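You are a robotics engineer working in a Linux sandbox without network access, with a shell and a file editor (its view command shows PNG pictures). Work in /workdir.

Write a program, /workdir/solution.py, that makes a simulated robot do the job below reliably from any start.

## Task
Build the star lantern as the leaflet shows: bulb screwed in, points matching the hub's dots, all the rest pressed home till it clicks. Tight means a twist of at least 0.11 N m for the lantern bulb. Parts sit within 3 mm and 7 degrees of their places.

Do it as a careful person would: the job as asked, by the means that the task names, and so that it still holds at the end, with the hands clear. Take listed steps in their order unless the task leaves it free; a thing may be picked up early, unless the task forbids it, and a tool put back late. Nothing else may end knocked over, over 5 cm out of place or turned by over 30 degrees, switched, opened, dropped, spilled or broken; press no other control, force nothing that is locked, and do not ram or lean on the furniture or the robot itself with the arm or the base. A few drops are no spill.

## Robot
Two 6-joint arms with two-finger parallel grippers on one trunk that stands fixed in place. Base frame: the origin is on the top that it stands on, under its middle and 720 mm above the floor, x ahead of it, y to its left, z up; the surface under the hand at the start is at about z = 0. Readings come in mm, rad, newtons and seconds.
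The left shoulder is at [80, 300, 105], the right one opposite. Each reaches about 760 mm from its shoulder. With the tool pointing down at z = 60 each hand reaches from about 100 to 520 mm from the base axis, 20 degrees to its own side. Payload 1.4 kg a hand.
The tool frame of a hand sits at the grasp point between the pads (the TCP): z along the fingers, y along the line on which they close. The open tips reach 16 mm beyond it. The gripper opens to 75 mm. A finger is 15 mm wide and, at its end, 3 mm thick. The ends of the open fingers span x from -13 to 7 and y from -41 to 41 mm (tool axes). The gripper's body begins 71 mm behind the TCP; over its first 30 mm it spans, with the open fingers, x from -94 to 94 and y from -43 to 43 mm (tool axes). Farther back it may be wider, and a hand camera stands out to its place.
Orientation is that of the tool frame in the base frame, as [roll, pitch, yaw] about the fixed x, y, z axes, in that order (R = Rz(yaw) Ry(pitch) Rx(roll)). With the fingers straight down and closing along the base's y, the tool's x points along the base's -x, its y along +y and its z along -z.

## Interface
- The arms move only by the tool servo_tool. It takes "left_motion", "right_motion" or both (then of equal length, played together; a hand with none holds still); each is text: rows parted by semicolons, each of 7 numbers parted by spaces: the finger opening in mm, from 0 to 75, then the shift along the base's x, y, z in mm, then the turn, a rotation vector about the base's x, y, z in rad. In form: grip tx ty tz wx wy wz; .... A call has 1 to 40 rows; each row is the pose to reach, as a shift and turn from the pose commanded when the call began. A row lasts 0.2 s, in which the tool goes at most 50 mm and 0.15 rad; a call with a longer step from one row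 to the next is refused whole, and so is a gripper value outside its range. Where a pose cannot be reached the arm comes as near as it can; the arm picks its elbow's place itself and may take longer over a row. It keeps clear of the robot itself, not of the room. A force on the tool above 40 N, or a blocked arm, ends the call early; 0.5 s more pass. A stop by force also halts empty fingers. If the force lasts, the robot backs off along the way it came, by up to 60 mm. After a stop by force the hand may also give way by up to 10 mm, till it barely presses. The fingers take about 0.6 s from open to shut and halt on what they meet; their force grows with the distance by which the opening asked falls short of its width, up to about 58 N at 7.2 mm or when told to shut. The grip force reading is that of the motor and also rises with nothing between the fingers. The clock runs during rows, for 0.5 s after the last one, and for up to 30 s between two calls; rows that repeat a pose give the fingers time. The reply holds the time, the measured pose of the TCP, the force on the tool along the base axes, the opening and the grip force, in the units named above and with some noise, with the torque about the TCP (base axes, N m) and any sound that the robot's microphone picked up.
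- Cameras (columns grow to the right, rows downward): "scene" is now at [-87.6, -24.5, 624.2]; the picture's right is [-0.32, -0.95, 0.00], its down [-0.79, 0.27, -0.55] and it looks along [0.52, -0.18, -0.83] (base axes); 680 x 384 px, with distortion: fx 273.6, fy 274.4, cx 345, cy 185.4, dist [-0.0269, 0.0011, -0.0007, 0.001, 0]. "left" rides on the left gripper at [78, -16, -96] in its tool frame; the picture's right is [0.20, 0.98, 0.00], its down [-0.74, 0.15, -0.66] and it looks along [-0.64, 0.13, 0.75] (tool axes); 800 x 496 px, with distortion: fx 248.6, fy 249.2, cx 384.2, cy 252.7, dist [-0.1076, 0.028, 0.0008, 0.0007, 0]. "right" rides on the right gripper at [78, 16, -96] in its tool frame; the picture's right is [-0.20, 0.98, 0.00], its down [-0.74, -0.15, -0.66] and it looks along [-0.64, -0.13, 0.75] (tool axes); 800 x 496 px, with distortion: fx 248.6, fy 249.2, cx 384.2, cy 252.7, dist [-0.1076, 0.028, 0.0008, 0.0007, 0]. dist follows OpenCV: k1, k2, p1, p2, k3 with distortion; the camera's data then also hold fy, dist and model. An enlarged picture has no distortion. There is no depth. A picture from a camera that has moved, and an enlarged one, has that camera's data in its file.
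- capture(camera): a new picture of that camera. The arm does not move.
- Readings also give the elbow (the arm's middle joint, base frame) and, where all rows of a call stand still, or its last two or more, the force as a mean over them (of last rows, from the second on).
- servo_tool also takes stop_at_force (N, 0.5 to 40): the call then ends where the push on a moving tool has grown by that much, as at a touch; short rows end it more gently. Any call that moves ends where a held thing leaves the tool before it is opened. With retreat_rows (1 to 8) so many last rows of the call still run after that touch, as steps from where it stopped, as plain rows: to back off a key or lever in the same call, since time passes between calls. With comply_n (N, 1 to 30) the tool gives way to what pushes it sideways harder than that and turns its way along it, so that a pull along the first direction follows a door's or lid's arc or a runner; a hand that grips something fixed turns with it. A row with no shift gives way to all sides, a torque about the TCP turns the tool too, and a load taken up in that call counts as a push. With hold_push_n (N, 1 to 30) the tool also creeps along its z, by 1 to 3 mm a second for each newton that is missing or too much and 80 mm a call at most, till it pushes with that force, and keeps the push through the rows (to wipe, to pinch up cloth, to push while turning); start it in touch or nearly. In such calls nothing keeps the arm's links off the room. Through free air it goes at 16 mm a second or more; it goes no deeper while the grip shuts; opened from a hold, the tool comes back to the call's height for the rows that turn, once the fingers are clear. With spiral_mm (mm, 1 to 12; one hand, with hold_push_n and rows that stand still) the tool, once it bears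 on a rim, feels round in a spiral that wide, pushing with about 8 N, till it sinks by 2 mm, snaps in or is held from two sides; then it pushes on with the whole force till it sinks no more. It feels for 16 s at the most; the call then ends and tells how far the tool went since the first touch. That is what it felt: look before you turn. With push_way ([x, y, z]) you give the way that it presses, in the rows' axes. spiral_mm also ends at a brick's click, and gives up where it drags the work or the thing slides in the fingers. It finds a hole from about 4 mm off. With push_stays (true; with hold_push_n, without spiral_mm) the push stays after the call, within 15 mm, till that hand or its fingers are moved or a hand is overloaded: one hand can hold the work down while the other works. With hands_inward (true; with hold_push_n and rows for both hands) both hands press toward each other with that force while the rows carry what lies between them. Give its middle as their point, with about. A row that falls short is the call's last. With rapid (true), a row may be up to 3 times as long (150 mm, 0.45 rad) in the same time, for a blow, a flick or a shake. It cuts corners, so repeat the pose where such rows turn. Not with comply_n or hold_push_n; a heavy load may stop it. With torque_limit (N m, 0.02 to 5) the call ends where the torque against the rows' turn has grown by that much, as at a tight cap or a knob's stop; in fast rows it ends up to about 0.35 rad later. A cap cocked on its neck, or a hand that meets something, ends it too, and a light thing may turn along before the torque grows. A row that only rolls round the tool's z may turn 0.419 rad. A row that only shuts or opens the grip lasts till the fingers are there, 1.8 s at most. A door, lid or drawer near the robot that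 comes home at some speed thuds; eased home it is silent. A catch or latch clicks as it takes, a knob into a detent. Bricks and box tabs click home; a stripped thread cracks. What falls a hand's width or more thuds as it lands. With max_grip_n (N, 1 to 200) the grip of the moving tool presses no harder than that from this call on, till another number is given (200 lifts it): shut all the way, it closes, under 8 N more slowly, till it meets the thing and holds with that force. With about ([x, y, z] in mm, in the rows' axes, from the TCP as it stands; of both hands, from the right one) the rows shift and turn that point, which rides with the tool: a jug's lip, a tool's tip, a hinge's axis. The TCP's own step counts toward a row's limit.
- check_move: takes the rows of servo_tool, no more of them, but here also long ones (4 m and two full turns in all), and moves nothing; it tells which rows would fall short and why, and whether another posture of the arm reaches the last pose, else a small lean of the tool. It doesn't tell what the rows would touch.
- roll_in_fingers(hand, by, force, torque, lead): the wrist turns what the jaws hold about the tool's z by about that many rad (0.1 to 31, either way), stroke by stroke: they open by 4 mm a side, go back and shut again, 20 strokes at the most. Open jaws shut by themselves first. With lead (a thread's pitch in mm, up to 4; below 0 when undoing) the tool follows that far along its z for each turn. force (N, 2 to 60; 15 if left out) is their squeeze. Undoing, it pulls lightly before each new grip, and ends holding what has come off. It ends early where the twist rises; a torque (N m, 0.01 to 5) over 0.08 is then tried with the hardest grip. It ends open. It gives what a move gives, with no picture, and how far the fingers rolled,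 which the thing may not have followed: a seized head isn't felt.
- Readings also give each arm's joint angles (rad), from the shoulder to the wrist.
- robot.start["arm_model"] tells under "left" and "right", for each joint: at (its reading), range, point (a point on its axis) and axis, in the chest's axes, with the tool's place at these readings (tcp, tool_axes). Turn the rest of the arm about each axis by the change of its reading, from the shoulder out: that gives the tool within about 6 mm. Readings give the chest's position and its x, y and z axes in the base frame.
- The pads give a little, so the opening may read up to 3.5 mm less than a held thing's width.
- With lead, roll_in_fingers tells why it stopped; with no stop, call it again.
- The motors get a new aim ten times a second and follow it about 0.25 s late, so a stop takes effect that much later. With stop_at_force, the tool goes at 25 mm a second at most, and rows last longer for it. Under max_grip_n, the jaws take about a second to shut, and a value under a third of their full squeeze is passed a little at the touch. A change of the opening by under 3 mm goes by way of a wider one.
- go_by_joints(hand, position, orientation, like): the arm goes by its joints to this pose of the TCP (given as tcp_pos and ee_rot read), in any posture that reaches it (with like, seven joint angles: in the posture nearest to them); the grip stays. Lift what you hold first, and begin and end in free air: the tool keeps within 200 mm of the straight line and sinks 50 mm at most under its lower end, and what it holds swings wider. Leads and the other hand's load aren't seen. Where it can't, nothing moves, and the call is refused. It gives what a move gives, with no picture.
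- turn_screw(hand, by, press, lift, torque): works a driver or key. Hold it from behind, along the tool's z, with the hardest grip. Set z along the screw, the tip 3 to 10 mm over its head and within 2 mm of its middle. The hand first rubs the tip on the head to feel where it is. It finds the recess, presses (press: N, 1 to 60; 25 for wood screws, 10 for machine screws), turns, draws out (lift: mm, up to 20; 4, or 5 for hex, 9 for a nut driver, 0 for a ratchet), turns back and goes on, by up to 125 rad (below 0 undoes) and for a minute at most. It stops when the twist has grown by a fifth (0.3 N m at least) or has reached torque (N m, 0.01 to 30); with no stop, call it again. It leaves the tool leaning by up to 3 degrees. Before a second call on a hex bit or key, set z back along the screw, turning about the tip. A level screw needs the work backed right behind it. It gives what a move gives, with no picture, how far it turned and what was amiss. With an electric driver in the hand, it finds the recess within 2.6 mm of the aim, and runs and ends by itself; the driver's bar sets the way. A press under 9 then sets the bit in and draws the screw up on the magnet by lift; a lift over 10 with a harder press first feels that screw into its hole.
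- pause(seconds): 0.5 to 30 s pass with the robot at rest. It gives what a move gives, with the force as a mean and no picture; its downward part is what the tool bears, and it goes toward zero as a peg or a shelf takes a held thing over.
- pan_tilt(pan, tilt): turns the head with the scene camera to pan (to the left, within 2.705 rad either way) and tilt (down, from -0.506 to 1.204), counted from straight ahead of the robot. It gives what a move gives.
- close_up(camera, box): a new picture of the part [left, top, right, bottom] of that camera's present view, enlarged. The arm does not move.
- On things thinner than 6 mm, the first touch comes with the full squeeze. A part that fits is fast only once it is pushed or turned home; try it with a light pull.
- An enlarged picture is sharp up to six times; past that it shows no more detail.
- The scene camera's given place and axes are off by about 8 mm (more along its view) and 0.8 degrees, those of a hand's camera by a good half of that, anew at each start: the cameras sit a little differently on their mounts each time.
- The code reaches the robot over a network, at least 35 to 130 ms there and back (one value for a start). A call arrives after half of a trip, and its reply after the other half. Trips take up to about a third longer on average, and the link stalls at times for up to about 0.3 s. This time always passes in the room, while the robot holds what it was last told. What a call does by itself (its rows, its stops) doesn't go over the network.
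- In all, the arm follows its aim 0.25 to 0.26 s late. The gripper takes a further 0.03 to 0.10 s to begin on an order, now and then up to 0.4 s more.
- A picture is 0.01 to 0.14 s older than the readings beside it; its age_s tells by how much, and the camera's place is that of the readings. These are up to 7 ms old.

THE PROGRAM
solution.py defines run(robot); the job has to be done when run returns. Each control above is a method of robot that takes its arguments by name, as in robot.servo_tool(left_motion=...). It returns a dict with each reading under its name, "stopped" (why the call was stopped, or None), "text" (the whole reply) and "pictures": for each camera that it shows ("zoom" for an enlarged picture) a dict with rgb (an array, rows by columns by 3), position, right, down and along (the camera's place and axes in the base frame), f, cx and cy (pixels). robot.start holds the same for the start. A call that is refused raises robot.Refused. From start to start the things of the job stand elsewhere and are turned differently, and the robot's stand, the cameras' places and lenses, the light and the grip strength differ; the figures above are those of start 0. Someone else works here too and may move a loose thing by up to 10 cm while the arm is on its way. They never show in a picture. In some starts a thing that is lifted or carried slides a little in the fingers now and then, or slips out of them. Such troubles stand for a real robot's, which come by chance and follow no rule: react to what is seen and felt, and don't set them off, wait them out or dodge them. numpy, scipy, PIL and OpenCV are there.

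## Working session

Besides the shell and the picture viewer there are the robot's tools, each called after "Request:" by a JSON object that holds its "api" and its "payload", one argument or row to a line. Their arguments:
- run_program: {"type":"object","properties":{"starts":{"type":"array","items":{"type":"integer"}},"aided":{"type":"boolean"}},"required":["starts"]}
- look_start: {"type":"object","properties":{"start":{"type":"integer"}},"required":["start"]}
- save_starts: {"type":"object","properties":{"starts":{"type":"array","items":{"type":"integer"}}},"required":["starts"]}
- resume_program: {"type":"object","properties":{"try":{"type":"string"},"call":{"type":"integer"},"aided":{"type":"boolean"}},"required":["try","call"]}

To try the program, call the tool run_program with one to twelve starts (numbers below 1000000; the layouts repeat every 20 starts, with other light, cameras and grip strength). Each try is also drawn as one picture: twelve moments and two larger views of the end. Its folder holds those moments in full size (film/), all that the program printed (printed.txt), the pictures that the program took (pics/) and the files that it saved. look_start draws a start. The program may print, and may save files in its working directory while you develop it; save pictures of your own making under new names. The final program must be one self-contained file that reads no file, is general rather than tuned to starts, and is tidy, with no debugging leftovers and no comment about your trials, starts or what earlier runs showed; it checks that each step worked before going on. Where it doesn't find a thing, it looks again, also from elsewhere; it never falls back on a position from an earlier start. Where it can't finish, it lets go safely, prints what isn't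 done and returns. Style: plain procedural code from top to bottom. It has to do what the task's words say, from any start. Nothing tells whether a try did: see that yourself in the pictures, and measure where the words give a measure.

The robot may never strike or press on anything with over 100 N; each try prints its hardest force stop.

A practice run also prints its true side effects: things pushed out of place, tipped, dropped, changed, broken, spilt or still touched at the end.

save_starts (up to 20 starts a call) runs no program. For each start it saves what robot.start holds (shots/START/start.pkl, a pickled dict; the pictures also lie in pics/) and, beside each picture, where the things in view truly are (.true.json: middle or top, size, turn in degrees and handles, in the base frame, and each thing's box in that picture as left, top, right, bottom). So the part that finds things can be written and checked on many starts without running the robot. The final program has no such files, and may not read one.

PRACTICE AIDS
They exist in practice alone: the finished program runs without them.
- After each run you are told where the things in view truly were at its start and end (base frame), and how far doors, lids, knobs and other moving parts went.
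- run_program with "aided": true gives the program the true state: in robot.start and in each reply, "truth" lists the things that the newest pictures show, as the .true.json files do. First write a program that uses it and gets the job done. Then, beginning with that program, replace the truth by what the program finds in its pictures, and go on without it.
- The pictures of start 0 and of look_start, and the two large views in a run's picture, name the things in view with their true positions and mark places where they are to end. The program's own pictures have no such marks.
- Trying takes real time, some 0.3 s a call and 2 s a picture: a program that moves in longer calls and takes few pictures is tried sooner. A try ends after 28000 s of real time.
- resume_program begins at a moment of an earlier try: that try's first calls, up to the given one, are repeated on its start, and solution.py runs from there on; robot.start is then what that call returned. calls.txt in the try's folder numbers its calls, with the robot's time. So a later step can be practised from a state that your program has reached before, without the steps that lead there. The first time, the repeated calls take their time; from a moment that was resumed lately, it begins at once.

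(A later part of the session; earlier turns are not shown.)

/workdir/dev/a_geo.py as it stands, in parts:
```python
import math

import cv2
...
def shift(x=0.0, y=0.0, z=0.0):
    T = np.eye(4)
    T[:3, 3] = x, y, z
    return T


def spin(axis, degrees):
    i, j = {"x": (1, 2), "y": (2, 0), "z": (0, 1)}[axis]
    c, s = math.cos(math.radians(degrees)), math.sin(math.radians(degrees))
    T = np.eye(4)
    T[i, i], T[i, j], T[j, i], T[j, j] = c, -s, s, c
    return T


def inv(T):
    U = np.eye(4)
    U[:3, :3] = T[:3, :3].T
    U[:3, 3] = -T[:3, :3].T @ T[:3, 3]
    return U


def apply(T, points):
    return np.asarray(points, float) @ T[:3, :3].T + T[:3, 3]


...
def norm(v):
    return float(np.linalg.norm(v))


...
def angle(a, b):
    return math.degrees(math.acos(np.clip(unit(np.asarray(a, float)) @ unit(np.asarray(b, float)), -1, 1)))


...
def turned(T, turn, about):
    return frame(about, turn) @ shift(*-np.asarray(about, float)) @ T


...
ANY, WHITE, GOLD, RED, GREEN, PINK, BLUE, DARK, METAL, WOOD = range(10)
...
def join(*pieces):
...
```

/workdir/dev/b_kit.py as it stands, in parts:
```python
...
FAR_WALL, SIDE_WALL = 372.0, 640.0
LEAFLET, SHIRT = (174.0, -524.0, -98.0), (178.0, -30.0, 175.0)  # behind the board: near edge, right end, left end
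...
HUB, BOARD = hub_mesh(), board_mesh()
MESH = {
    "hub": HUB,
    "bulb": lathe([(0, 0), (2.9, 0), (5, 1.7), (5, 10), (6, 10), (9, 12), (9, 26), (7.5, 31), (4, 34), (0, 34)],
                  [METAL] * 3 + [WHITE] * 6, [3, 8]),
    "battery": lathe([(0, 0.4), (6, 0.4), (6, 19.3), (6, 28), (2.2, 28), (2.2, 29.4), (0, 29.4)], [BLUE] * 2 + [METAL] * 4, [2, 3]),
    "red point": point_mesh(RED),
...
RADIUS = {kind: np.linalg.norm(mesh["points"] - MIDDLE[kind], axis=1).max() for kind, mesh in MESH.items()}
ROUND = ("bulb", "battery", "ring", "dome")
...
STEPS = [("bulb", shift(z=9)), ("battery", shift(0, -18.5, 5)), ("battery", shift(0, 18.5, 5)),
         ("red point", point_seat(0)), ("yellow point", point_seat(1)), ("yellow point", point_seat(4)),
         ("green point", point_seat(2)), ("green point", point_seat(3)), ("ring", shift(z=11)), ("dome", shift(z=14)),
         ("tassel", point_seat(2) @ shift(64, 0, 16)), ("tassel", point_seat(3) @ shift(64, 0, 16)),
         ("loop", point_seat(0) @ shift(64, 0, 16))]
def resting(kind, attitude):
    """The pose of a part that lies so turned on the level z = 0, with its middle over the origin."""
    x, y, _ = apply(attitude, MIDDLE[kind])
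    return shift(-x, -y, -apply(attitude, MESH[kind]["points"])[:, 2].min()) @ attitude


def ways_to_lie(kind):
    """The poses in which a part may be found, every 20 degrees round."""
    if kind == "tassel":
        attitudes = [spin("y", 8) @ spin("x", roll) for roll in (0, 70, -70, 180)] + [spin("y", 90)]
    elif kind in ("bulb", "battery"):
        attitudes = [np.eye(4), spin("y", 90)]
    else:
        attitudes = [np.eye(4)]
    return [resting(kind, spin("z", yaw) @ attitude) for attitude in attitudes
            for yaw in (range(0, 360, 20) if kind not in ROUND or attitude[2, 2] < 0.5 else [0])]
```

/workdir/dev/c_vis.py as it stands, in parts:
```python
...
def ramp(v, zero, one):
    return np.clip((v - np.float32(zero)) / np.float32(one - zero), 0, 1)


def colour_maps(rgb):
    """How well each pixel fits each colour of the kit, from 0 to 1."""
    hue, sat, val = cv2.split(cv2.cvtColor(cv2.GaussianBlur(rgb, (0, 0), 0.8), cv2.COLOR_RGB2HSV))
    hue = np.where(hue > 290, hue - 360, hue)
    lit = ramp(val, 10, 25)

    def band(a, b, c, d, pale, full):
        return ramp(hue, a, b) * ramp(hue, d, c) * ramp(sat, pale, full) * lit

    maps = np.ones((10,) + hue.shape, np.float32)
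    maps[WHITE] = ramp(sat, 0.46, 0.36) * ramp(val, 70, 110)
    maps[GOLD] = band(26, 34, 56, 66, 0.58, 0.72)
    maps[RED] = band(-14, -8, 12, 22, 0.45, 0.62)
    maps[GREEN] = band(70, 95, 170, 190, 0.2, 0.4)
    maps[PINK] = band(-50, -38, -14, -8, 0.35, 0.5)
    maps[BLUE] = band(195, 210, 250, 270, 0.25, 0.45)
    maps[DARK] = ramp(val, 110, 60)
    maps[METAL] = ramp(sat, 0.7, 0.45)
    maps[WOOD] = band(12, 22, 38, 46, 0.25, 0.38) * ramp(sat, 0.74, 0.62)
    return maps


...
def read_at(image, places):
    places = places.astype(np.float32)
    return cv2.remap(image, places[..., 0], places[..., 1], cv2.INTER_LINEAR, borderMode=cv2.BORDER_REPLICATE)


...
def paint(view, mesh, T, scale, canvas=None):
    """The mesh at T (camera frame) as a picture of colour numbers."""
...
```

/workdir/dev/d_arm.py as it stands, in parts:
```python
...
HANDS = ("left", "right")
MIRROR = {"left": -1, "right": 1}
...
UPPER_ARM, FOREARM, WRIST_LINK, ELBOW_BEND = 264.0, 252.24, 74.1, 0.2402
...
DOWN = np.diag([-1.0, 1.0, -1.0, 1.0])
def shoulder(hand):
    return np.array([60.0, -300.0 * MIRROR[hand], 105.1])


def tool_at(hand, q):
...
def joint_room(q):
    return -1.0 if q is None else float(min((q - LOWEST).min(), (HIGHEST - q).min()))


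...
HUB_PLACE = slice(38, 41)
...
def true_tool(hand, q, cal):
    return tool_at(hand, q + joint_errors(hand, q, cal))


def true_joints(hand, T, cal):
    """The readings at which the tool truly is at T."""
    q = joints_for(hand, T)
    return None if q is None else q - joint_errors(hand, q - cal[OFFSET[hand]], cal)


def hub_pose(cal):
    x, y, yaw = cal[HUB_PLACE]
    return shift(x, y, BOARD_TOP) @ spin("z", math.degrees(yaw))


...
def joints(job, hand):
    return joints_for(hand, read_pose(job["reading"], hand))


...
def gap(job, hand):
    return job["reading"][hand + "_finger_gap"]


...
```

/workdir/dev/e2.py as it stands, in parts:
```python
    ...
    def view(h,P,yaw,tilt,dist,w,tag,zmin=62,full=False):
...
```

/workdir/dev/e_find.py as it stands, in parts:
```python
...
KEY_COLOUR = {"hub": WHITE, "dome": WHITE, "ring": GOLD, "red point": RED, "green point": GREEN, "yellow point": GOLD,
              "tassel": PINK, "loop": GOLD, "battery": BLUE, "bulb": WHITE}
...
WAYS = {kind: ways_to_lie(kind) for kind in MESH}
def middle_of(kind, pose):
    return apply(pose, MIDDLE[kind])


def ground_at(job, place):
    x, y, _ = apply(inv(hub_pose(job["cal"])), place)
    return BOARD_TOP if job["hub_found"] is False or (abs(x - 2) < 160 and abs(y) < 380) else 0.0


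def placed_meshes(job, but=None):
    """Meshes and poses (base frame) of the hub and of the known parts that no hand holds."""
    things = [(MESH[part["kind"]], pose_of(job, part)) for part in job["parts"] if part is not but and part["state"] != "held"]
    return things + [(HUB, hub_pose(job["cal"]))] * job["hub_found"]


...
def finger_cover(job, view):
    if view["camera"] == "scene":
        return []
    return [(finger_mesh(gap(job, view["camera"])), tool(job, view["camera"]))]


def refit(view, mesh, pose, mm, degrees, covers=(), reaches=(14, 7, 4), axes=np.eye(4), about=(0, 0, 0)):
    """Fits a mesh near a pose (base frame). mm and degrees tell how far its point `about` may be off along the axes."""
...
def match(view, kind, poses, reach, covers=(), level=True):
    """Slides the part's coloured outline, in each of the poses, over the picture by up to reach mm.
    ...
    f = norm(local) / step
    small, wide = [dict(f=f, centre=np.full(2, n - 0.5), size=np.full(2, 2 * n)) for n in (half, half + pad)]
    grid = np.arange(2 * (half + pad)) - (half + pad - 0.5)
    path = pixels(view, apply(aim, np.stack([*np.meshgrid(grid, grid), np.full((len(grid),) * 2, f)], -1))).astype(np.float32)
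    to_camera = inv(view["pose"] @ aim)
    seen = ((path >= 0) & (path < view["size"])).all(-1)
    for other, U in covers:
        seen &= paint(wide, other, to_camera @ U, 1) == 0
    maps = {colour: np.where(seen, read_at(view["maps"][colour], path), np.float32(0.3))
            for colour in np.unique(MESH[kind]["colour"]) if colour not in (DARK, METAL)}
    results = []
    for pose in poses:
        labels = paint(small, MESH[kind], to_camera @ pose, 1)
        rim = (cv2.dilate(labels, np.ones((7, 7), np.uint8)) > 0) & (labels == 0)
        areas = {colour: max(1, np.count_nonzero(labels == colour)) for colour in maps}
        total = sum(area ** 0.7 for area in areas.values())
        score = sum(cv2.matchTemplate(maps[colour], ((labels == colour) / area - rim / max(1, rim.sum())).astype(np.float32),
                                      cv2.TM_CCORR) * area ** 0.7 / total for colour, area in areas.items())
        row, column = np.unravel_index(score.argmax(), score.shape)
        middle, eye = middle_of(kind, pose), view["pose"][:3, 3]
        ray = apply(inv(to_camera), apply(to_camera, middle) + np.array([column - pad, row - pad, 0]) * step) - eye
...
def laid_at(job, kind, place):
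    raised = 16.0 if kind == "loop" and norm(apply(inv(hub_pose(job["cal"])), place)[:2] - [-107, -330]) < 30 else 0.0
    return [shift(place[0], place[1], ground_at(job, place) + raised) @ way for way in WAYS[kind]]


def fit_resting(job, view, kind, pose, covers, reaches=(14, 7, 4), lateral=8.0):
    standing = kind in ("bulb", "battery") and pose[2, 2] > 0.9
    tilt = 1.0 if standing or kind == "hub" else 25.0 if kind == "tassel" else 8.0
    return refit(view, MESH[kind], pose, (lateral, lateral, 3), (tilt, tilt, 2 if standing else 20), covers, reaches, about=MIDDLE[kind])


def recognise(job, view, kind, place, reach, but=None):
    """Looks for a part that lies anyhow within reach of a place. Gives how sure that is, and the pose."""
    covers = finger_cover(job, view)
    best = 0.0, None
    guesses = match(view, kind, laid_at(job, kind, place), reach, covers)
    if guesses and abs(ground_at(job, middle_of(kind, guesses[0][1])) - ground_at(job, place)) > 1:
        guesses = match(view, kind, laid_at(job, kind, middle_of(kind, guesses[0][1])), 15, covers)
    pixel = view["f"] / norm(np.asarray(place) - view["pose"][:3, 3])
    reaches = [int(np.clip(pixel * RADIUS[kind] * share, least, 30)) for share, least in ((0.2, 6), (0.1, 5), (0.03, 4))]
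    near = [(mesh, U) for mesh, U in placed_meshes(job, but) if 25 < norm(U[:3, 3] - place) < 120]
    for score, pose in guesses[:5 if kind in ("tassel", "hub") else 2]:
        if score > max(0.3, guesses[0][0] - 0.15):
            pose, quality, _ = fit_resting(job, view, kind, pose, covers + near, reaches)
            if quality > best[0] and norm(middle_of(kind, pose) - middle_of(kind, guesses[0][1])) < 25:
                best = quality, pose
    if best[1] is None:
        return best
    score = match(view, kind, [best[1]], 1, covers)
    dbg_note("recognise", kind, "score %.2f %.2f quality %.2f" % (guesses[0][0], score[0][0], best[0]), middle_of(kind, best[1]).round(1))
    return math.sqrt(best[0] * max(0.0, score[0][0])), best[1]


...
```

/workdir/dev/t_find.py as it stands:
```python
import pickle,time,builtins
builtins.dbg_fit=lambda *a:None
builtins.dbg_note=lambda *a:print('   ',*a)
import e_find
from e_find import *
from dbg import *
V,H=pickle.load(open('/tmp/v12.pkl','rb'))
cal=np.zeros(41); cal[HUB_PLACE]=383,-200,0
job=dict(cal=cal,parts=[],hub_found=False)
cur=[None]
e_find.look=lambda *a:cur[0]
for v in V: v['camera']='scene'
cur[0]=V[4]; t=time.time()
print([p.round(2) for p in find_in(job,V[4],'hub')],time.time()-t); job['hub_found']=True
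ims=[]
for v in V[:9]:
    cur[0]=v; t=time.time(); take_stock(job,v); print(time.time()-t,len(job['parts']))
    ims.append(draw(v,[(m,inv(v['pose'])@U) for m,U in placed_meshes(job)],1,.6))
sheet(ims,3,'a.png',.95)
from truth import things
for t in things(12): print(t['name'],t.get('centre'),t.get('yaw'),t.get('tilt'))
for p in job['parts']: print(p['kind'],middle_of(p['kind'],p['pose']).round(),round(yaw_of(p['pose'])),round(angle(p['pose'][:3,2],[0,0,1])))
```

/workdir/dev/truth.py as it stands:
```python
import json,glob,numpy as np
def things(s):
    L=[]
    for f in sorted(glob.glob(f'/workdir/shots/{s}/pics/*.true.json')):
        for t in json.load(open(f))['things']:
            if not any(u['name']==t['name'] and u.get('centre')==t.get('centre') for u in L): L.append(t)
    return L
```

View /workdir/pics/b.png

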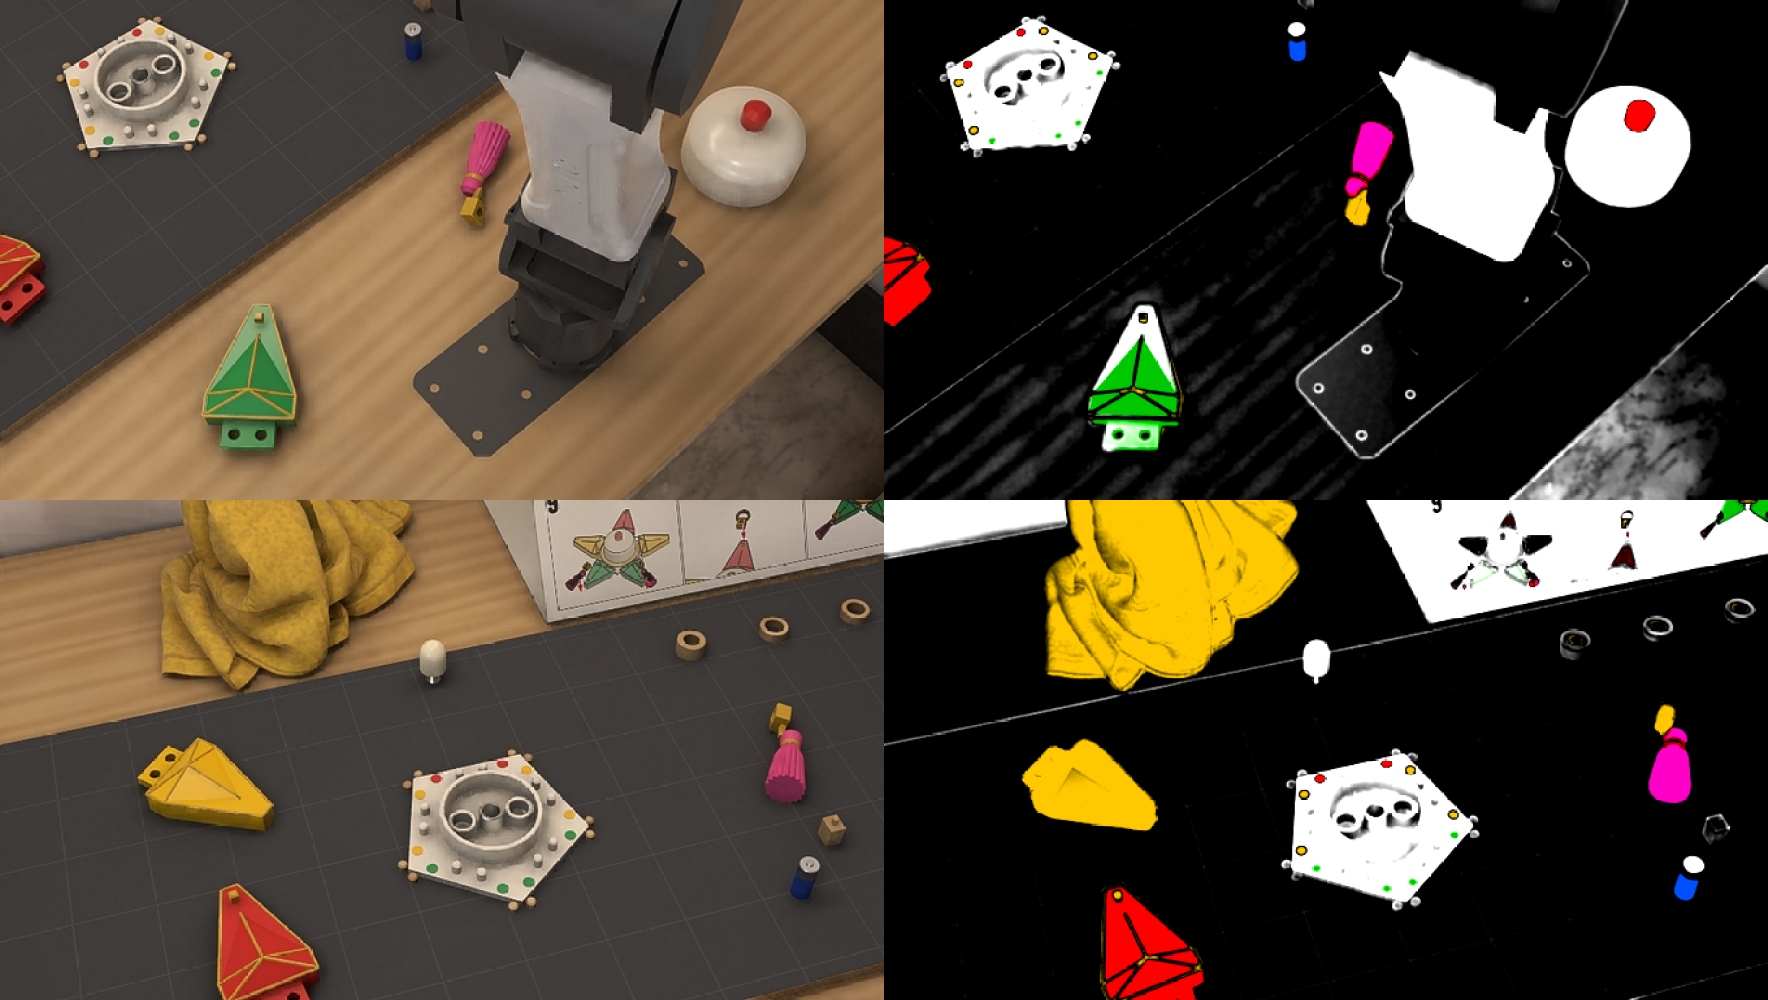

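```bash
cd /workdir/dev; python3 - <<'E'
s=open('c_vis.py').read()
s=s.replace('''    maps[WHITE] = ramp(sat, 0.46, 0.36) * ramp(val, 70, 110)
''','')
s=s.replace('''    maps[PINK] =''','''    maps[WHITE] = ramp(sat, 0.45, 0.35) * ramp(val, 70, 110) * (1 - band(60, 75, 170, 190, 0.12, 0.22))
    maps[PINK] =''')
s=s.replace("maps[GREEN] = band(70, 95, 170, 190, 0.2, 0.4)","maps[GREEN] = band(62, 85, 170, 190, 0.14, 0.28)")
open('c_vis.py','w').write(s)
s=open('e_find.py').read()
s=s.replace('''    maps = {colour: np.where(seen, read_at(view["maps"][colour], path), np.float32(0.3))
            for colour in np.unique(MESH[kind]["colour"]) if colour not in (DARK, METAL)}
''','''    mesh = MESH[kind]
    if "point" in kind:
        mesh = dict(mesh, colour=np.full(len(mesh["colour"]), KEY_COLOUR[kind]))
    maps = {colour: np.where(seen, read_at(view["maps"][colour], path), np.float32(0.3))
            for colour in np.unique(mesh["colour"]) if colour not in (DARK, METAL)}
''').replace('labels = paint(small, MESH[kind], to_camera @ pose, 1)','labels = paint(small, mesh, to_camera @ pose, 1)')
s=s.replace('''    x, y, _ = apply(inv(hub_pose(job["cal"])), place)
    return BOARD_TOP if job["hub_found"] is False or (abs(x - 2) < 160 and abs(y) < 380) else 0.0
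''','''    local = apply(inv(hub_pose(job["cal"])), place)
    return BOARD_TOP * (((abs(local[..., 0] - 2) < 160) & (abs(local[..., 1]) < 380)) | (not job["hub_found"]))


def height_over_ground(job, kind, pose):
    points = apply(pose, MESH[kind]["points"])
    return float((points[:, 2] - ground_at(job, points)).min()) - on_stand(job, kind, middle_of(kind, pose))


def on_stand(job, kind, place):
    return 16.0 * (kind == "loop" and norm(apply(inv(hub_pose(job["cal"])), place)[:2] - [-107, -330]) < 30)
''')
s=s.replace('''    raised = 16.0 if kind == "loop" and norm(apply(inv(hub_pose(job["cal"])), place)[:2] - [-107, -330]) < 30 else 0.0
    return [shift(place[0], place[1], ground_at(job, place) + raised) @ way for way in WAYS[kind]]''','''    return [shift(place[0], place[1], ground_at(job, place) + on_stand(job, kind, place)) @ way for way in WAYS[kind]]''')
s=s.replace('''    return refit(view, MESH[kind], pose, (lateral, lateral, 3), (tilt, tilt, 2 if standing else 20), covers, reaches, about=MIDDLE[kind])
''','''    pose, quality, known = refit(view, MESH[kind], pose, (lateral, lateral, 2), (tilt, tilt, 2 if standing else 20), covers, reaches,
                                 about=MIDDLE[kind])
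    ray = middle_of(kind, pose) - view["pose"][:3, 3]
    drop = np.clip(height_over_ground(job, kind, pose), -30, 30) * (1.0 if view["camera"] == "scene" else 0.5)
    return shift(*ray * drop / max(-ray[2], 0.3 * norm(ray))) @ pose, quality, known
''')
open('e_find.py','w').write(s)
E
python3 t_find.py | grep -v "^[a-z].*None"
```

```text
    recognise hub score 0.80 0.79 quality 0.65 [ 377.4 -200.1   18.7]
    recognise hub score 0.43 0.43 quality 0.14 [ 594.1 -526.5   19. ]
[array([[   1.  ,    0.  ,   -0.  ,  383.34],
       [  -0.  ,    1.  ,    0.  , -200.16],
       [   0.  ,   -0.  ,    1.  ,    8.55],
       [   0.  ,    0.  ,    0.  ,    1.  ]])] 0.6062321662902832
    recognise dome score 0.91 0.93 quality 0.98 [  71.8 -478.8   30.6]
    recognise green point score 0.58 0.57 quality 0.24 [ 156.  -130.1   13.4]
    recognise tassel score 0.73 0.76 quality 0.76 [ 174.9 -328.9   11.5]
    recognise tassel score 0.59 0.75 quality 0.61 [ 174.1 -328.    12.7]
    recognise battery score 0.88 0.88 quality 0.81 [ 283.9 -365.    23.5]
    recognise bulb score 0.51 0.50 quality 0.42 [  73.  -362.5    9.2]
    recognise bulb score 0.48 0.48 quality 0.46 [ 177.  -149.3    9. ]
    recognise bulb score 0.48 0.48 quality 0.52 [ 128.8 -104.9   10.8]
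1.106611728668213 4
    recognise red point score 0.52 0.54 quality 0.40 [328.7 -41.4  22.8]
    recognise green point score 0.61 0.61 quality 0.20 [ 154.9 -129.5   13.9]
    recognise yellow point score 0.86 0.87 quality 0.58 [234.9 133.1  22.6]
0.300339937210083 5
    recognise green point score 0.68 0.72 quality 0.37 [406.6 207.   17.3]
0.16446709632873535 6
    recognise tassel score 0.74 0.77 quality 0.62 [ 360.2 -390.6   45.2]
0.5729620456695557 7
    recognise red point score 0.51 0.53 quality 0.24 [329.2 -41.   22. ]
    recognise yellow point score 0.89 0.92 quality 0.62 [457.6 -36.4  22.1]
0.3098268508911133 8
0.1790914535522461 8
0.12627220153808594 8
0.10652804374694824 8
    recognise loop score 0.44 0.41 quality 0.44 [ 277.  -526.1   30.4]
0.16388535499572754 8
red star point [328.0, -41.0, 22.0] -81.0 0
yellow star point [457.0, -36.0, 22.0] 134.0 0
yellow star point [235.0, 131.0, 22.0] -32.0 0
green star point [406.0, 206.0, 17.0] 44.0 15
green star point [155.0, -130.0, 13.0] -132.0 0
lantern bulb [520.0, -202.0, 26.0] 69.0 0
short battery [283.0, -364.0, 24.0] 57.0 0
short battery [292.0, -619.0, 15.0] 151.0 0
locking ring [394.0, -631.0, 10.0] -57.0 0
lantern dome [72.0, -478.0, 30.0] -116.0 0
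tassel [382.0, -404.0, 18.0] 83.0 81
tassel [176.0, -331.0, 9.0] -140.0 63
hanging loop [276.0, -530.0, 30.0] -90.0 0
lantern hub [377.0, -200.0, 19.0] -90.0 0
black project board [385.0, -200.0, 15.0] -90.0 0
dome [  72. -479.   31.] -2 1
tassel [ 175. -329.   12.] -61 65
battery [ 284. -365.   24.] 0 0
bulb [ 129. -105.   11.] -115 103
yellow point [235. 133.  23.] 58 2
green point [407. 207.  17.] 136 14
tassel [ 360. -391.   45.] -72 91
yellow point [458. -36.  22.] -137 0
```

```bash
cd /workdir/dev; python3 - <<'E'
s=open('b_kit.py').read()
s=s.replace('for roll in (0, 70, -70, 180)] + [spin("y", 90)]','for roll in (0, 70, -70, 180)]')
open('b_kit.py','w').write(s)
s=open('e_find.py').read()
s=s.replace('''def recognise(job, view, kind, place, reach, but=None):
    """Looks for a part that lies anyhow within reach of a place. Gives how sure that is, and the pose."""
    covers = finger_cover(job, view)
    best = 0.0, None
    guesses = match(view, kind, laid_at(job, kind, place), reach, covers)
''','''def recognise(job, view, kind, place, reach, but=None):
    """Looks for a part that lies anyhow within reach of a place. Gives how sure that is, and the pose."""
    covers = finger_cover(job, view)
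    best = 0.0, None
    expected = [but["pose"]] if but and norm(middle_of(kind, but["pose"]) - place) < 1 else []
    guesses = match(view, kind, expected + laid_at(job, kind, place), reach, covers)
''')
open('e_find.py','w').write(s)
s=open('a_geo.py').read()
s=s.replace("import math\n","import functools\nimport math\n")
open('a_geo.py','w').write(s)
E
cat > f_plan.py <<'E'
from e_find import *
# ---------------------------------------------------------------- grasps

def finger_back(z):
    return np.interp(z, [-58, -40, -12, 16], [-75, -51, -26.5, -5])


def fan(kind, centre, width, depth, floor, pitches, steepest, axes=np.eye(4), slack=0):
    """Grasps that close on one pair of faces, pitched about the closing line. The tips pass the centre by depth. Those
    pitched by steepest at most may mount the part, and keep above floor. Grasps with the same key hold the part alike;
    slack is a lean that the part follows as the pads close."""
    grasps = []
    for side in (0,) if kind in ROUND else (0, 180):
        for pitch in pitches:
            hold = shift(*centre) @ axes @ spin("z", side) @ spin("y", pitch) @ DOWN @ shift(-1, 0, depth - 16)
            final = abs(pitch) <= steepest
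            if final:
                hold = shift(z=max(0.0, floor - apply(hold, [[-5, 0, 16], [7, 0, 16]])[:, 2].min())) @ hold
            x, y, z = apply(inv(hold), MESH[kind]["points"]).T
            if ((abs(y) > width / 2 + 0.7) & (z < 16) & (x < 8) & (x > finger_back(z))).any():
                continue
            for turn in range(0, 360, 15) if kind in ROUND else [0]:
                for lean in {0, slack, -slack}:
                    pose = spin("z", turn) @ hold
                    leaning = turned(pose, axes[:3, 0] * math.radians(lean), centre)
                    grasps.append(dict(key=(width, side, pitch), hold=pose, tool=leaning, width=width, final=final, lean=lean,
                                       centre=apply(inv(pose), centre)))
    return grasps


GRASPS = {kind: fan(kind, (5.5, 0, 10), 54, 4.5, 5.5, (0, -12, 12, -24, 24, -34, 34), 25, slack=7)
          for kind in ("red point", "yellow point", "green point")}
GRASPS["bulb"] = fan("bulb", (0, 0, 21), 18, 5, 14, (0, -15, 15, -30, 30, -45, 45, -55, 55), 0)
GRASPS["battery"] = fan("battery", (0, 0, 22), 12, 5, 16, (0, -15, 15, -30, 30, -45, 45, -55, 55), 30)
GRASPS["ring"] = fan("ring", (0, 0, 13), 71.2, 6, 6, (0, -15, 15, -30, 30), 30)
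GRASPS["dome"] = fan("dome", (0, 0, 51.5), 17.4, 4.5, 47, (0, -15, 15, -30, 30), 30)
GRASPS["loop"] = fan("loop", (0, 0, 5.5), 13.7, 3, 2.5, (0, -15, 15, -30, 30), 30, slack=8)
GRASPS["tassel"] = (fan("tassel", (0, 0, 5.5), 13.7, 3, 2.5, range(-180, 180, 12), 36, slack=12) +
                    fan("tassel", (0, 0, 5), 9.2, 3, 0, range(-180, 180, 12), -1, spin("x", 90), slack=12))

# ---------------------------------------------------------------- room to move

CELL, CORNER, TALL = 2.0, np.array([-400.0, -1000.0]), 2000.0
FOLDED = np.array([0.0, -0.25, 1.75, 1.35, math.pi / 2, 0.0])


@functools.lru_cache(maxsize=None)
def gripper_points(hand, width, opening, margin):
    """Points on the gripper, grown by a margin, and in the space that its fingers sweep between two openings."""
    def span(a, b, step):
        return np.linspace(a, b, 2 + int((b - a) / step))

    points = []
    for z in (16, 11, 5, -3, -12, -22, -33, -45):
        more = margin + 0.06 * (16 - z)
        thick = np.interp(z, [-58, -40, -12, 16], [27, 16.9, 6.3, 2.2])
        points += [(x, s * y, z) for x in span(finger_back(z) - more, 7 + more, 9) for s in (-1, 1)
                   for y in span(width / 2 + 1, opening / 2 + thick + more, 9)]
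    more = margin + 3
    side = opening / 2 + 40 + more
    points += [(x, y, z) for x in span(-105 - more, 7 + more, 20) for y in span(-side, side, 20) for z in (-58 + more, -100)]
    points += [(78 + x, 16 * MIRROR[hand] + y, -96 + z) for x in (-45, -20, 0, 20 + more) for y in (-20 - more, 0, 20 + more)
               for z in (-20, 15 + more)]
    points += [(-44 + 45 * math.cos(a), 45 * math.sin(a), z) for a in np.arange(8) * math.pi / 4 for z in (-130, -200)]
    return np.array(points)


def height_map(job, hand, but=None):
    """The height of whatever a hand has to keep above, cell by cell."""
    H = hub_pose(job["cal"])
    patches = []
    for mesh, U in placed_meshes(job, but) + [(BOARD, H)]:
        corners = apply(U, mesh["points"])[mesh["quads"]]
        patches += zip(corners[:, :, 2].max(1), corners)

    def block(x0, x1, y0, y1, top, T=H):
        patches.append((top, apply(T, [[x0, y0, 0], [x1, y0, 0], [x1, y1, 0], [x0, y1, 0]])))

    for k in range(20):
        block(LEAFLET[0] + 4.8 * k, FAR_WALL, *LEAFLET[1:], 13.3 * (k + 1))
    for inset, top in ((0, 25), (25, 50), (50, 75)):
        block(SHIRT[0] + inset, FAR_WALL, SHIRT[1] + inset / 2, SHIRT[2] - inset / 2, top)
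    block(FAR_WALL, 1500, -1500, 1500, TALL)
    block(-1500, 1500, -1500, -SIDE_WALL, TALL)
    block(-1500, 1500, SIDE_WALL + 100, 1500, TALL)
    block(-400, 62, -55, 55, TALL, np.eye(4))
    for arm in HANDS:
        at = shift(*shoulder(arm))
        block(-36, 36, -101, 101, 6, at)
        patches += [(top, apply(at, [[r * math.cos(a), r * math.sin(a), 0] for a in np.arange(12) * math.pi / 6])) for r, top in ((45, 150),)]
        if arm != hand and "parking" in job[arm]:
            block(-110, 300, -85, 85, TALL, at @ spin("z", math.degrees(job[arm]["parking"][0])))
    heights = np.zeros((1000, 700), np.float32)
    for top, corners in sorted(patches, key=lambda patch: patch[0]):
        cv2.fillConvexPoly(heights, np.round((corners[:, :2] - CORNER) / CELL * 8).astype(np.int32), float(top), shift=3)
    return heights


def clearance(heights, points):
    column, row = np.clip(np.round((points[:, :2] - CORNER) / CELL).astype(int), 0, [699, 999]).T
    return float((points[:, 2] - heights[row, column]).min())


def off_upper_arm(hand, q, points):
    """The least distance of points from the arm's own upper link."""
    out = np.array([math.cos(q[0]), math.sin(q[0]), 0])
    along = out * math.sin(q[1]) + [0, 0, math.cos(q[1])]
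    relative = points - shoulder(hand) - 20 * out
    return float(np.linalg.norm(relative - np.clip(relative @ along, 0, UPPER_ARM)[:, None] * along, axis=1).min())


def rate_pose(job, hand, T, width, heights):
    """How awkward it is to bring the fingers to T round a thing of this width. Gives the cost, the pose (raised
    a little if the tips would touch the ground) and the opening; or None if it can't be done."""
    lean = angle(T[:3, 2], [0, 0, -1])
    if lean > 75:
        return None
    tips = apply(T, [[x, s * (width / 2 + 5), 16] for x in (-5, 7) for s in (-1, 1)])
    lift = max(0.0, 2.0 - (tips[:, 2] - ground_at(job, tips)).min())
    T = shift(z=lift) @ T
    q = true_joints(hand, T, job["cal"]) if lift < 4 else None
    if joint_room(q) < 0.05:
        return None
    room = min(joint_room(q), joint_room(true_joints(hand, shift(z=35) @ T, job["cal"])) + 0.03)
    for extra, slack, margin in ((0, 8, 5), (1.5, 5, 2.5), (4, 3, 1)) if room > 0.05 else ():
        opening = min(75.0, width + 2 * slack)
        points = apply(T, gripper_points(hand, width, opening, margin))
        if clearance(heights, points) > 0 and off_upper_arm(hand, q, points) > 36:
            failed = sum(6 for arm, U in job["failures"] if arm == hand and norm((U - T)[:3] * [40, 40, 40, 1]) < 25)
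            return extra + 4 * max(0.0, 1 - room / 0.3) + 0.5 * lift + lean / 15 + failed, T, opening
    return None


def best_grasps(job, kind, pose, maps, mounting=False):
    """For each hand and way to hold the part at this pose: the cheapest grasp."""
    table = {}
    for hand in HANDS:
        if norm(pose[:2, 3] - shoulder(hand)[:2]) > 720:
            continue
        for grasp in GRASPS[kind]:
            if (mounting and (grasp["lean"] or not grasp["final"])) or pose[2, :3] @ grasp["tool"][:3, 2] > -0.25:
                continue
            rated = rate_pose(job, hand, pose @ grasp["tool"], grasp["width"], maps[hand])
            if rated:
                choice = dict(grasp, hand=hand, cost=rated[0] + abs(grasp["lean"]) / 6, goal=rated[1], opening=rated[2], part=pose)
                if choice["cost"] < table.get((hand, grasp["key"]), dict(cost=math.inf))["cost"]:
                    table[hand, grasp["key"]] = choice
    return table


def resting_places(job, kind, heights):
    """Poses on free, flat spots where a part may be put down to be taken anew."""
    free = []
    reach = int((min(RADIUS[kind], 45) + 22) / CELL)
    for x in range(130, 540, 25):
        for y in range(-550, 551, 25):
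            column, row = ((np.array([x, y]) - CORNER) / CELL).astype(int)
            patch = heights[row - reach:row + reach, column - reach:column + reach]
            if np.ptp(patch) < 1 and patch.max() < 10 and norm(hub_pose(job["cal"])[:2, 3] - [x, y]) > 130:
                free.append((x, y, float(patch.max())))
    spots = []
    for wish in ((300, 0), (200, 0), (400, 0), (300, -130), (300, 130), (380, -300), (380, 300), (480, -150), (480, 150)):
        left = [spot for spot in free if all(math.dist(spot, other) > 60 for other in spots)]
        spots += [min(left, key=lambda spot: math.dist(spot[:2], wish))] if left else []
    attitudes = [spin("y", 90), spin("y", 8)] if kind == "tassel" else [np.eye(4)]
    return [shift(*spot) @ resting(kind, spin("z", yaw) @ attitude) for spot in spots for attitude in attitudes
            for yaw in ([0] if kind in ROUND else range(0, 360, 30))]


def plan(job, part, seat):
    """The next grasp on a loose part, and where to take the part: to its seat or, if no one grasp serves for both, to a
    resting place on the way. None if there is no way."""
    kind = part["kind"]
    maps = {hand: height_map(job, hand, part) for hand in HANDS}
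    picks = best_grasps(job, kind, part["pose"], maps)
    onward = {key: (put["cost"], put, True) for key, put in best_grasps(job, kind, hub_pose(job["cal"]) @ seat, maps, True).items()}

    def cheapest(table):
        return min(((table[key]["cost"] + onward[key][0], key) for key in table if key in onward), default=(math.inf, None))

    if picks and cheapest(picks)[0] > 11:
        tables = [best_grasps(job, kind, pose, maps) for pose in resting_places(job, kind, np.minimum(*maps.values()))]
        for table in tables * 2:
            rest = cheapest(table)[0] + 7
            for key, put in table.items():
                if not put["lean"] and put["cost"] + rest < onward.get(key, [math.inf])[0]:
                    onward[key] = put["cost"] + rest, put, False
    cost, key = cheapest(picks)
    return key and dict(cost=cost, pick=picks[key], put=onward[key][1], mounts=onward[key][2])


def raised(job, hand, T, height):
    """T lifted by as much of the height as the arm can reach."""
    for lift in np.linspace(height, 0, 8):
        if joint_room(true_joints(hand, shift(z=lift) @ T, job["cal"])) > 0.03:
            break
    return shift(z=lift) @ T


def route(job, hand, goal, heights, load=np.zeros((0, 3))):
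    """Joint angles along a free way to the goal (joint angles): straight, or higher up, or by the folded posture."""
    cal, start = job["cal"], joints(job, hand)
    opening = 5.0 * math.ceil(max(gap(job, hand), job[hand]["grip"]) / 5)
    points = np.vstack([gripper_points(hand, opening, opening, 10), load])

    def above(q, height):
        T = true_tool(hand, q, cal)
        top = raised(job, hand, T, max(0.0, height - T[2, 3]))[2, 3] - T[2, 3]
        return [q] + [true_joints(hand, shift(z=z) @ T, cal) for z in np.linspace(0, top, 5)[1:] if top > 1]

    def worst(path):
        fine = np.vstack([np.linspace(a, b, 2 + int(np.abs(b - a).max() / 0.05)) for a, b in zip(path, path[1:])])
        return min(clearance(heights, apply(true_tool(hand, q, cal), points)) for q in fine)

    ways = []
    for height, fold in ((0, False), (90, False), (115, False), (145, False), (115, True), (145, True)):
        up, down = above(start, height), above(goal, height)[::-1]
        between = [np.r_[q[0], FOLDED[1:5], q[5]] for q in (up[-1], down[0])] * fold
        ways.append((worst([up[-1], *between, down[0]]), up[1:] + between + down))
        if ways[-1][0] > 12:
            break
    room, path = max(ways, key=lambda way: way[0])
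    return path if room > -3 else None


def choose_parking(job, hand):
    """The folded posture, swung as far outward as the room allows."""
    heights = height_map(job, hand)
    for swing in np.arange(1.2, -0.5, -0.1):
        q = FOLDED + [-MIRROR[hand] * swing, 0, 0, 0, 0, 0]
        if clearance(heights, apply(tool_at(hand, q), gripper_points(hand, 75, 75, 35))) > 0:
            break
    return q
E
cat > t_plan.py <<'E'
import time,builtins,sys,pickle
from f_plan import *
from truth import things
NAME={'red star point':'red point','yellow star point':'yellow point','green star point':'green point','lantern bulb':'bulb','short battery':'battery','locking ring':'ring','lantern dome':'dome','tassel':'tassel','hanging loop':'loop'}
def world(s,sign=1):
    L=things(s); b=[t for t in L if t['name']=='black project board'][0]['centre']
    cal=np.zeros(41); cal[HUB_PLACE]=b[0]-2,b[1],0
    job=dict(cal=cal,parts=[],hub_found=True,failures=[],left={},right={})
    for t in L:
        if t['name'] in NAME:
            k=NAME[t['name']]; tilt=t['tilt']; A=spin('z',t['yaw']+90)
            if k=='tassel': A=A@(spin('y',-5)@spin('x',sign*tilt) if tilt>30 else spin('y',8))
            elif tilt>60: A=A@spin('y',90)
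            c=t['centre']; T=shift(c[0],c[1],0)@resting(k,A); T=shift(z=-height_over_ground(job,k,T))@T
            job['parts'].append(dict(kind=k,pose=T,state='loose',truth=t))
    for h in HANDS: job[h]['parking']=choose_parking(job,h)
    return job
if __name__=='__main__':
  for s in map(int,sys.argv[1:]):
    job=world(s); t=time.time(); out=[]
    for kind,seat in STEPS:
        c=[p for p in job['parts'] if p['kind']==kind and p['state']=='loose']
        if not c: out.append(kind[:3]+':?'); continue
        P=[(plan(job,p,seat),p) for p in c]; pl,p=min(P,key=lambda x:x[0]['cost'] if x[0] else 1e9)
        out.append('%s:%s'%(kind[:3],'%s%.0f%s'%(pl['pick']['hand'][0],pl['cost'],'' if pl['mounts'] else '*') if pl else 'NONE'+str((p['truth']['centre'],p['truth']['yaw'],p['truth']['tilt']))))
        p.update(state='mounted',pose=seat)
    print(s,job['cal'][38:40],[round(job[h]['parking'][0],1) for h in HANDS],' '.join(out),'%.0fs'%(time.time()-t),flush=True)
E
(python3 t_plan.py 0 1 2 3 4 5 6 7 8 9 > /tmp/p1.txt 2>&1 &) ; timeout 500 python3 t_plan.py 10 11 12 13 14 15 16 17 18 19; sleep 5; cat /tmp/p1.txt
```

```text
Traceback (most recent call last):
  File "/workdir/dev/t_plan.py", line 20, in <module>
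    job=world(s); t=time.time(); out=[]
  File "/workdir/dev/t_plan.py", line 6, in world
    L=things(s); b=[t for t in L if t['name']=='black project board'][0]['centre']
                   ~~~~~~~~~~~~~~~~~~~~~~~~~~~~~~~~~~~~~~~~~~~~~~~~~~^^^
IndexError: list index out of range
```

```bash
cd /workdir/dev; python3 - <<'E'
from truth import *
for s in range(20):
    L=things(s); print(s,len(L),[(t['name'][-5:],t['centre']) for t in L if any(w in t['name'] for w in('hub','board','loop'))])
E
cat /tmp/p1.txt; ls ../shots/10 ../shots/10/pics
```

```text
0 16 [(' loop', [276.0, -430.0, 30.0]), ('n hub', [377.0, -100.0, 19.0]), ('board', [385.0, -100.0, 15.0])]
1 15 [(' loop', [276.0, -530.0, 30.0]), ('n hub', [377.0, -200.0, 19.0]), ('board', [385.0, -200.0, 15.0])]
2 16 [(' loop', [226.0, -180.0, 30.0]), ('n hub', [327.0, 150.0, 19.0]), ('board', [335.0, 150.0, 15.0])]
3 16 [(' loop', [276.0, -530.0, 30.0]), ('n hub', [377.0, -200.0, 19.0]), ('board', [385.0, -200.0, 15.0])]
4 16 [(' loop', [226.0, -380.0, 30.0]), ('n hub', [327.0, -50.0, 19.0]), ('board', [335.0, -50.0, 15.0])]
5 13 [(' loop', [276.0, -530.0, 30.0])]
6 16 [(' loop', [276.0, -530.0, 30.0]), ('n hub', [377.0, -200.0, 19.0]), ('board', [385.0, -200.0, 15.0])]
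7 16 [(' loop', [276.0, -430.0, 30.0]), ('n hub', [377.0, -100.0, 19.0]), ('board', [385.0, -100.0, 15.0])]
8 16 [(' loop', [176.0, -530.0, 30.0]), ('n hub', [277.0, -200.0, 19.0]), ('board', [285.0, -200.0, 15.0])]
9 16 [(' loop', [276.0, -530.0, 30.0]), ('n hub', [377.0, -200.0, 19.0]), ('board', [385.0, -200.0, 15.0])]
10 16 [(' loop', [176.0, -430.0, 30.0]), ('n hub', [277.0, -100.0, 19.0])]
11 16 [(' loop', [276.0, -430.0, 30.0]), ('n hub', [377.0, -100.0, 19.0]), ('board', [385.0, -100.0, 15.0])]
12 16 [(' loop', [276.0, -530.0, 30.0]), ('n hub', [377.0, -200.0, 19.0]), ('board', [385.0, -200.0, 15.0])]
13 16 [(' loop', [276.0, -430.0, 30.0]), ('n hub', [377.0, -100.0, 19.0]), ('board', [385.0, -100.0, 15.0])]
14 16 [(' loop', [226.0, -180.0, 30.0]), ('n hub', [327.0, 150.0, 19.0]), ('board', [335.0, 150.0, 15.0])]
15 16 [(' loop', [276.0, -430.0, 30.0]), ('n hub', [377.0, -100.0, 19.0]), ('board', [385.0, -100.0, 15.0])]
16 16 [(' loop', [276.0, -430.0, 30.0]), ('n hub', [377.0, -100.0, 19.0]), ('board', [385.0, -100.0, 15.0])]
17 15 [(' loop', [276.0, -530.0, 30.0]), ('n hub', [377.0, -200.0, 19.0]), ('board', [385.0, -200.0, 15.0])]
18 16 [(' loop', [226.0, -580.0, 30.0]), ('n hub', [327.0, -250.0, 19.0]), ('board', [335.0, -250.0, 15.0])]
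19 16 [(' loop', [176.0, -530.0, 30.0]), ('n hub', [277.0, -200.0, 19.0]), ('board', [285.0, -200.0, 15.0])]
0 [ 383. -100.] [np.float64(0.8), np.float64(-1.2)] bul:r2 bat:r4 bat:r2 red:NONE([623.0, 161.0, 13.0], -161.0, 0) yel:NONE([144.0, 110.0, 13.0], 43.0, 0) yel:NONE([451.0, 117.0, 22.0], 61.0, 0) gre:NONE([371.0, 329.0, 13.0], -138.0, 0) gre:NONE([325.0, 197.0, 22.0], 50.0, 0) rin:r0 dom:r1 tas:r1 tas:r31* loo:r2 10s
../shots/10:
pics
start.pkl

../shots/10/pics:
000_left.json
000_left.png
000_left.true.json
000_right.json
000_right.png
000_right.true.json
000_scene.json
000_scene.png
000_scene.true.json
```

```bash
cd /workdir/dev; pkill -f t_plan; sed -i 's/abs(y) > width \/ 2 + 0.7/abs(y) > width \/ 2 + 1.2/' f_plan.py; sed -i "s/b=\[t for t in L if t\['name'\]=='black project board'\]\[0\]\['centre'\]/b=np.array([t for t in L if t['name']=='hanging loop'][0]['centre'])+[109,330,0]/; s/round(job\[h\]\['parking'\]\[0\],1)/round(float(job[h]['parking'][0]),1)/" t_plan.py; export OMP_NUM_THREADS=1 OPENBLAS_NUM_THREADS=1; (python3 t_plan.py 0 1 2 3 4 5 6 7 8 9 > /tmp/p1.txt 2>&1 &) ; timeout 500 python3 t_plan.py 10 11 12 13 14 15 16 17 18 19; sleep 15; cat /tmp/p1.txt
```

```text
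10 [ 283. -100.] [0.8, -1.2] bul:r0 bat:r5 bat:r2 red:l7 yel:l5 yel:l12* gre:r4 gre:l6 rin:r0 dom:r0 tas:r1 tas:r12 loo:r1 13s
11 [ 383. -100.] [0.8, -1.2] bul:r0 bat:r4 bat:r3 red:l10* yel:l6 yel:r10 gre:l7 gre:NONE([94.0, -112.0, 13.0], -161.0, 0) rin:r0 dom:r2 tas:r29* tas:r32* loo:r2 17s
12 [ 383. -200.] [0.3, -1.2] bul:r2 bat:r2 bat:r2 red:r1 yel:r6 yel:r5 gre:r4 gre:l11* rin:r1 dom:r1 tas:r39* tas:NONE([382.0, -404.0, 18.0], 83.0, 81) loo:r2 20s
13 [ 383. -100.] [0.8, -1.2] bul:r1 bat:r4 bat:? red:l11* yel:l3 yel:r3 gre:l6 gre:l11* rin:r0 dom:r2 tas:r1 tas:l23* loo:r2 13s
14 [333. 150.] [1.2, -0.2] bul:r7* bat:r6 bat:r10* red:l2 yel:l2 yel:l10* gre:l5 gre:l8 rin:l1 dom:r4 tas:l12* tas:NONE([118.0, 121.0, 9.0], -23.0, 79) loo:l3 8s
15 [ 383. -100.] [0.8, -1.2] bul:r0 bat:r4 bat:l6 red:l9* yel:l4 yel:l10* gre:l6 gre:l18* rin:r0 dom:r2 tas:r1 tas:r1 loo:r2 6s
16 [ 383. -100.] [0.8, -1.2] bul:r0 bat:r4 bat:NONE([460.0, -499.0, 6.0], -180.0, 90) red:l13* yel:l3 yel:r5 gre:l7 gre:NONE([138.0, -15.0, 13.0], -97.0, 0) rin:r0 dom:r1 tas:r1 tas:r1 loo:r2 2s
17 [ 383. -200.] [0.3, -1.2] bul:r1 bat:r2 bat:r2 red:l12* yel:r3 yel:l9* gre:r4 gre:r5 rin:r0 dom:r4 tas:r1 tas:r16 loo:r2 14s
18 [ 333. -250.] [0.2, -1.2] bul:r0 bat:r2 bat:r2 red:r2 yel:r2 yel:r2 gre:r4 gre:l11* rin:r0 dom:r2 tas:r1 tas:NONE([200.0, -302.0, 18.0], -67.0, 81) loo:r1 4s
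19 [ 283. -200.] [0.3, -1.2] bul:r0 bat:r2 bat:r2 red:r7 yel:l8 yel:l9* gre:r4 gre:l11* rin:r0 dom:r2 tas:r1 tas:NONE([97.0, -577.0, 9.0], 178.0, 11) loo:r0 12s
0 [ 383. -100.] [0.8, -1.2] bul:r2 bat:r4 bat:r2 red:l19* yel:r3 yel:l10* gre:l6 gre:l11* rin:r0 dom:r1 tas:r1 tas:r31* loo:r2 15s
1 [ 383. -200.] [0.3, -1.2] bul:r0 bat:r4 bat:r10 red:r8* yel:r7 yel:r12 gre:r5 gre:l12* rin:r0 dom:r4 tas:r30* tas:r31* loo:r2 23s
2 [333. 150.] [1.2, -0.2] bul:l0 bat:l2 bat:l4 red:l11 yel:l3 yel:l5 gre:l7 gre:l2 rin:l3 dom:r4 tas:l21* tas:NONE([136.0, -218.0, 9.0], -62.0, 66) loo:l3 16s
3 [ 383. -200.] [0.3, -1.2] bul:r0 bat:r2 bat:? red:r7 yel:r3 yel:r3 gre:r4 gre:l11* rin:r0 dom:r1 tas:r29* tas:NONE([359.0, -335.0, 18.0], 80.0, 63) loo:r2 18s
4 [333. -50.] [1.2, -1.2] bul:r0 bat:r6 bat:r2 red:l13* yel:l3 yel:r4 gre:l4 gre:l4 rin:r0 dom:r1 tas:r1 tas:r6 loo:r3 2s
5 [ 383. -200.] [0.3, -1.2] bul:r1 bat:r2 bat:r2 red:l14* yel:r6 yel:r3 gre:r4 gre:l11* rin:r0 dom:r2 tas:r31* tas:r14* loo:r2 21s
6 [ 383. -200.] [0.3, -1.2] bul:r11* bat:r2 bat:r2 red:r15* yel:r2 yel:NONE([639.0, 120.0, 13.0], 61.0, 0) gre:l10 gre:NONE([382.0, -69.0, 22.0], 130.0, 0) rin:r0 dom:r1 tas:r1 tas:r39* loo:r2 14s
```

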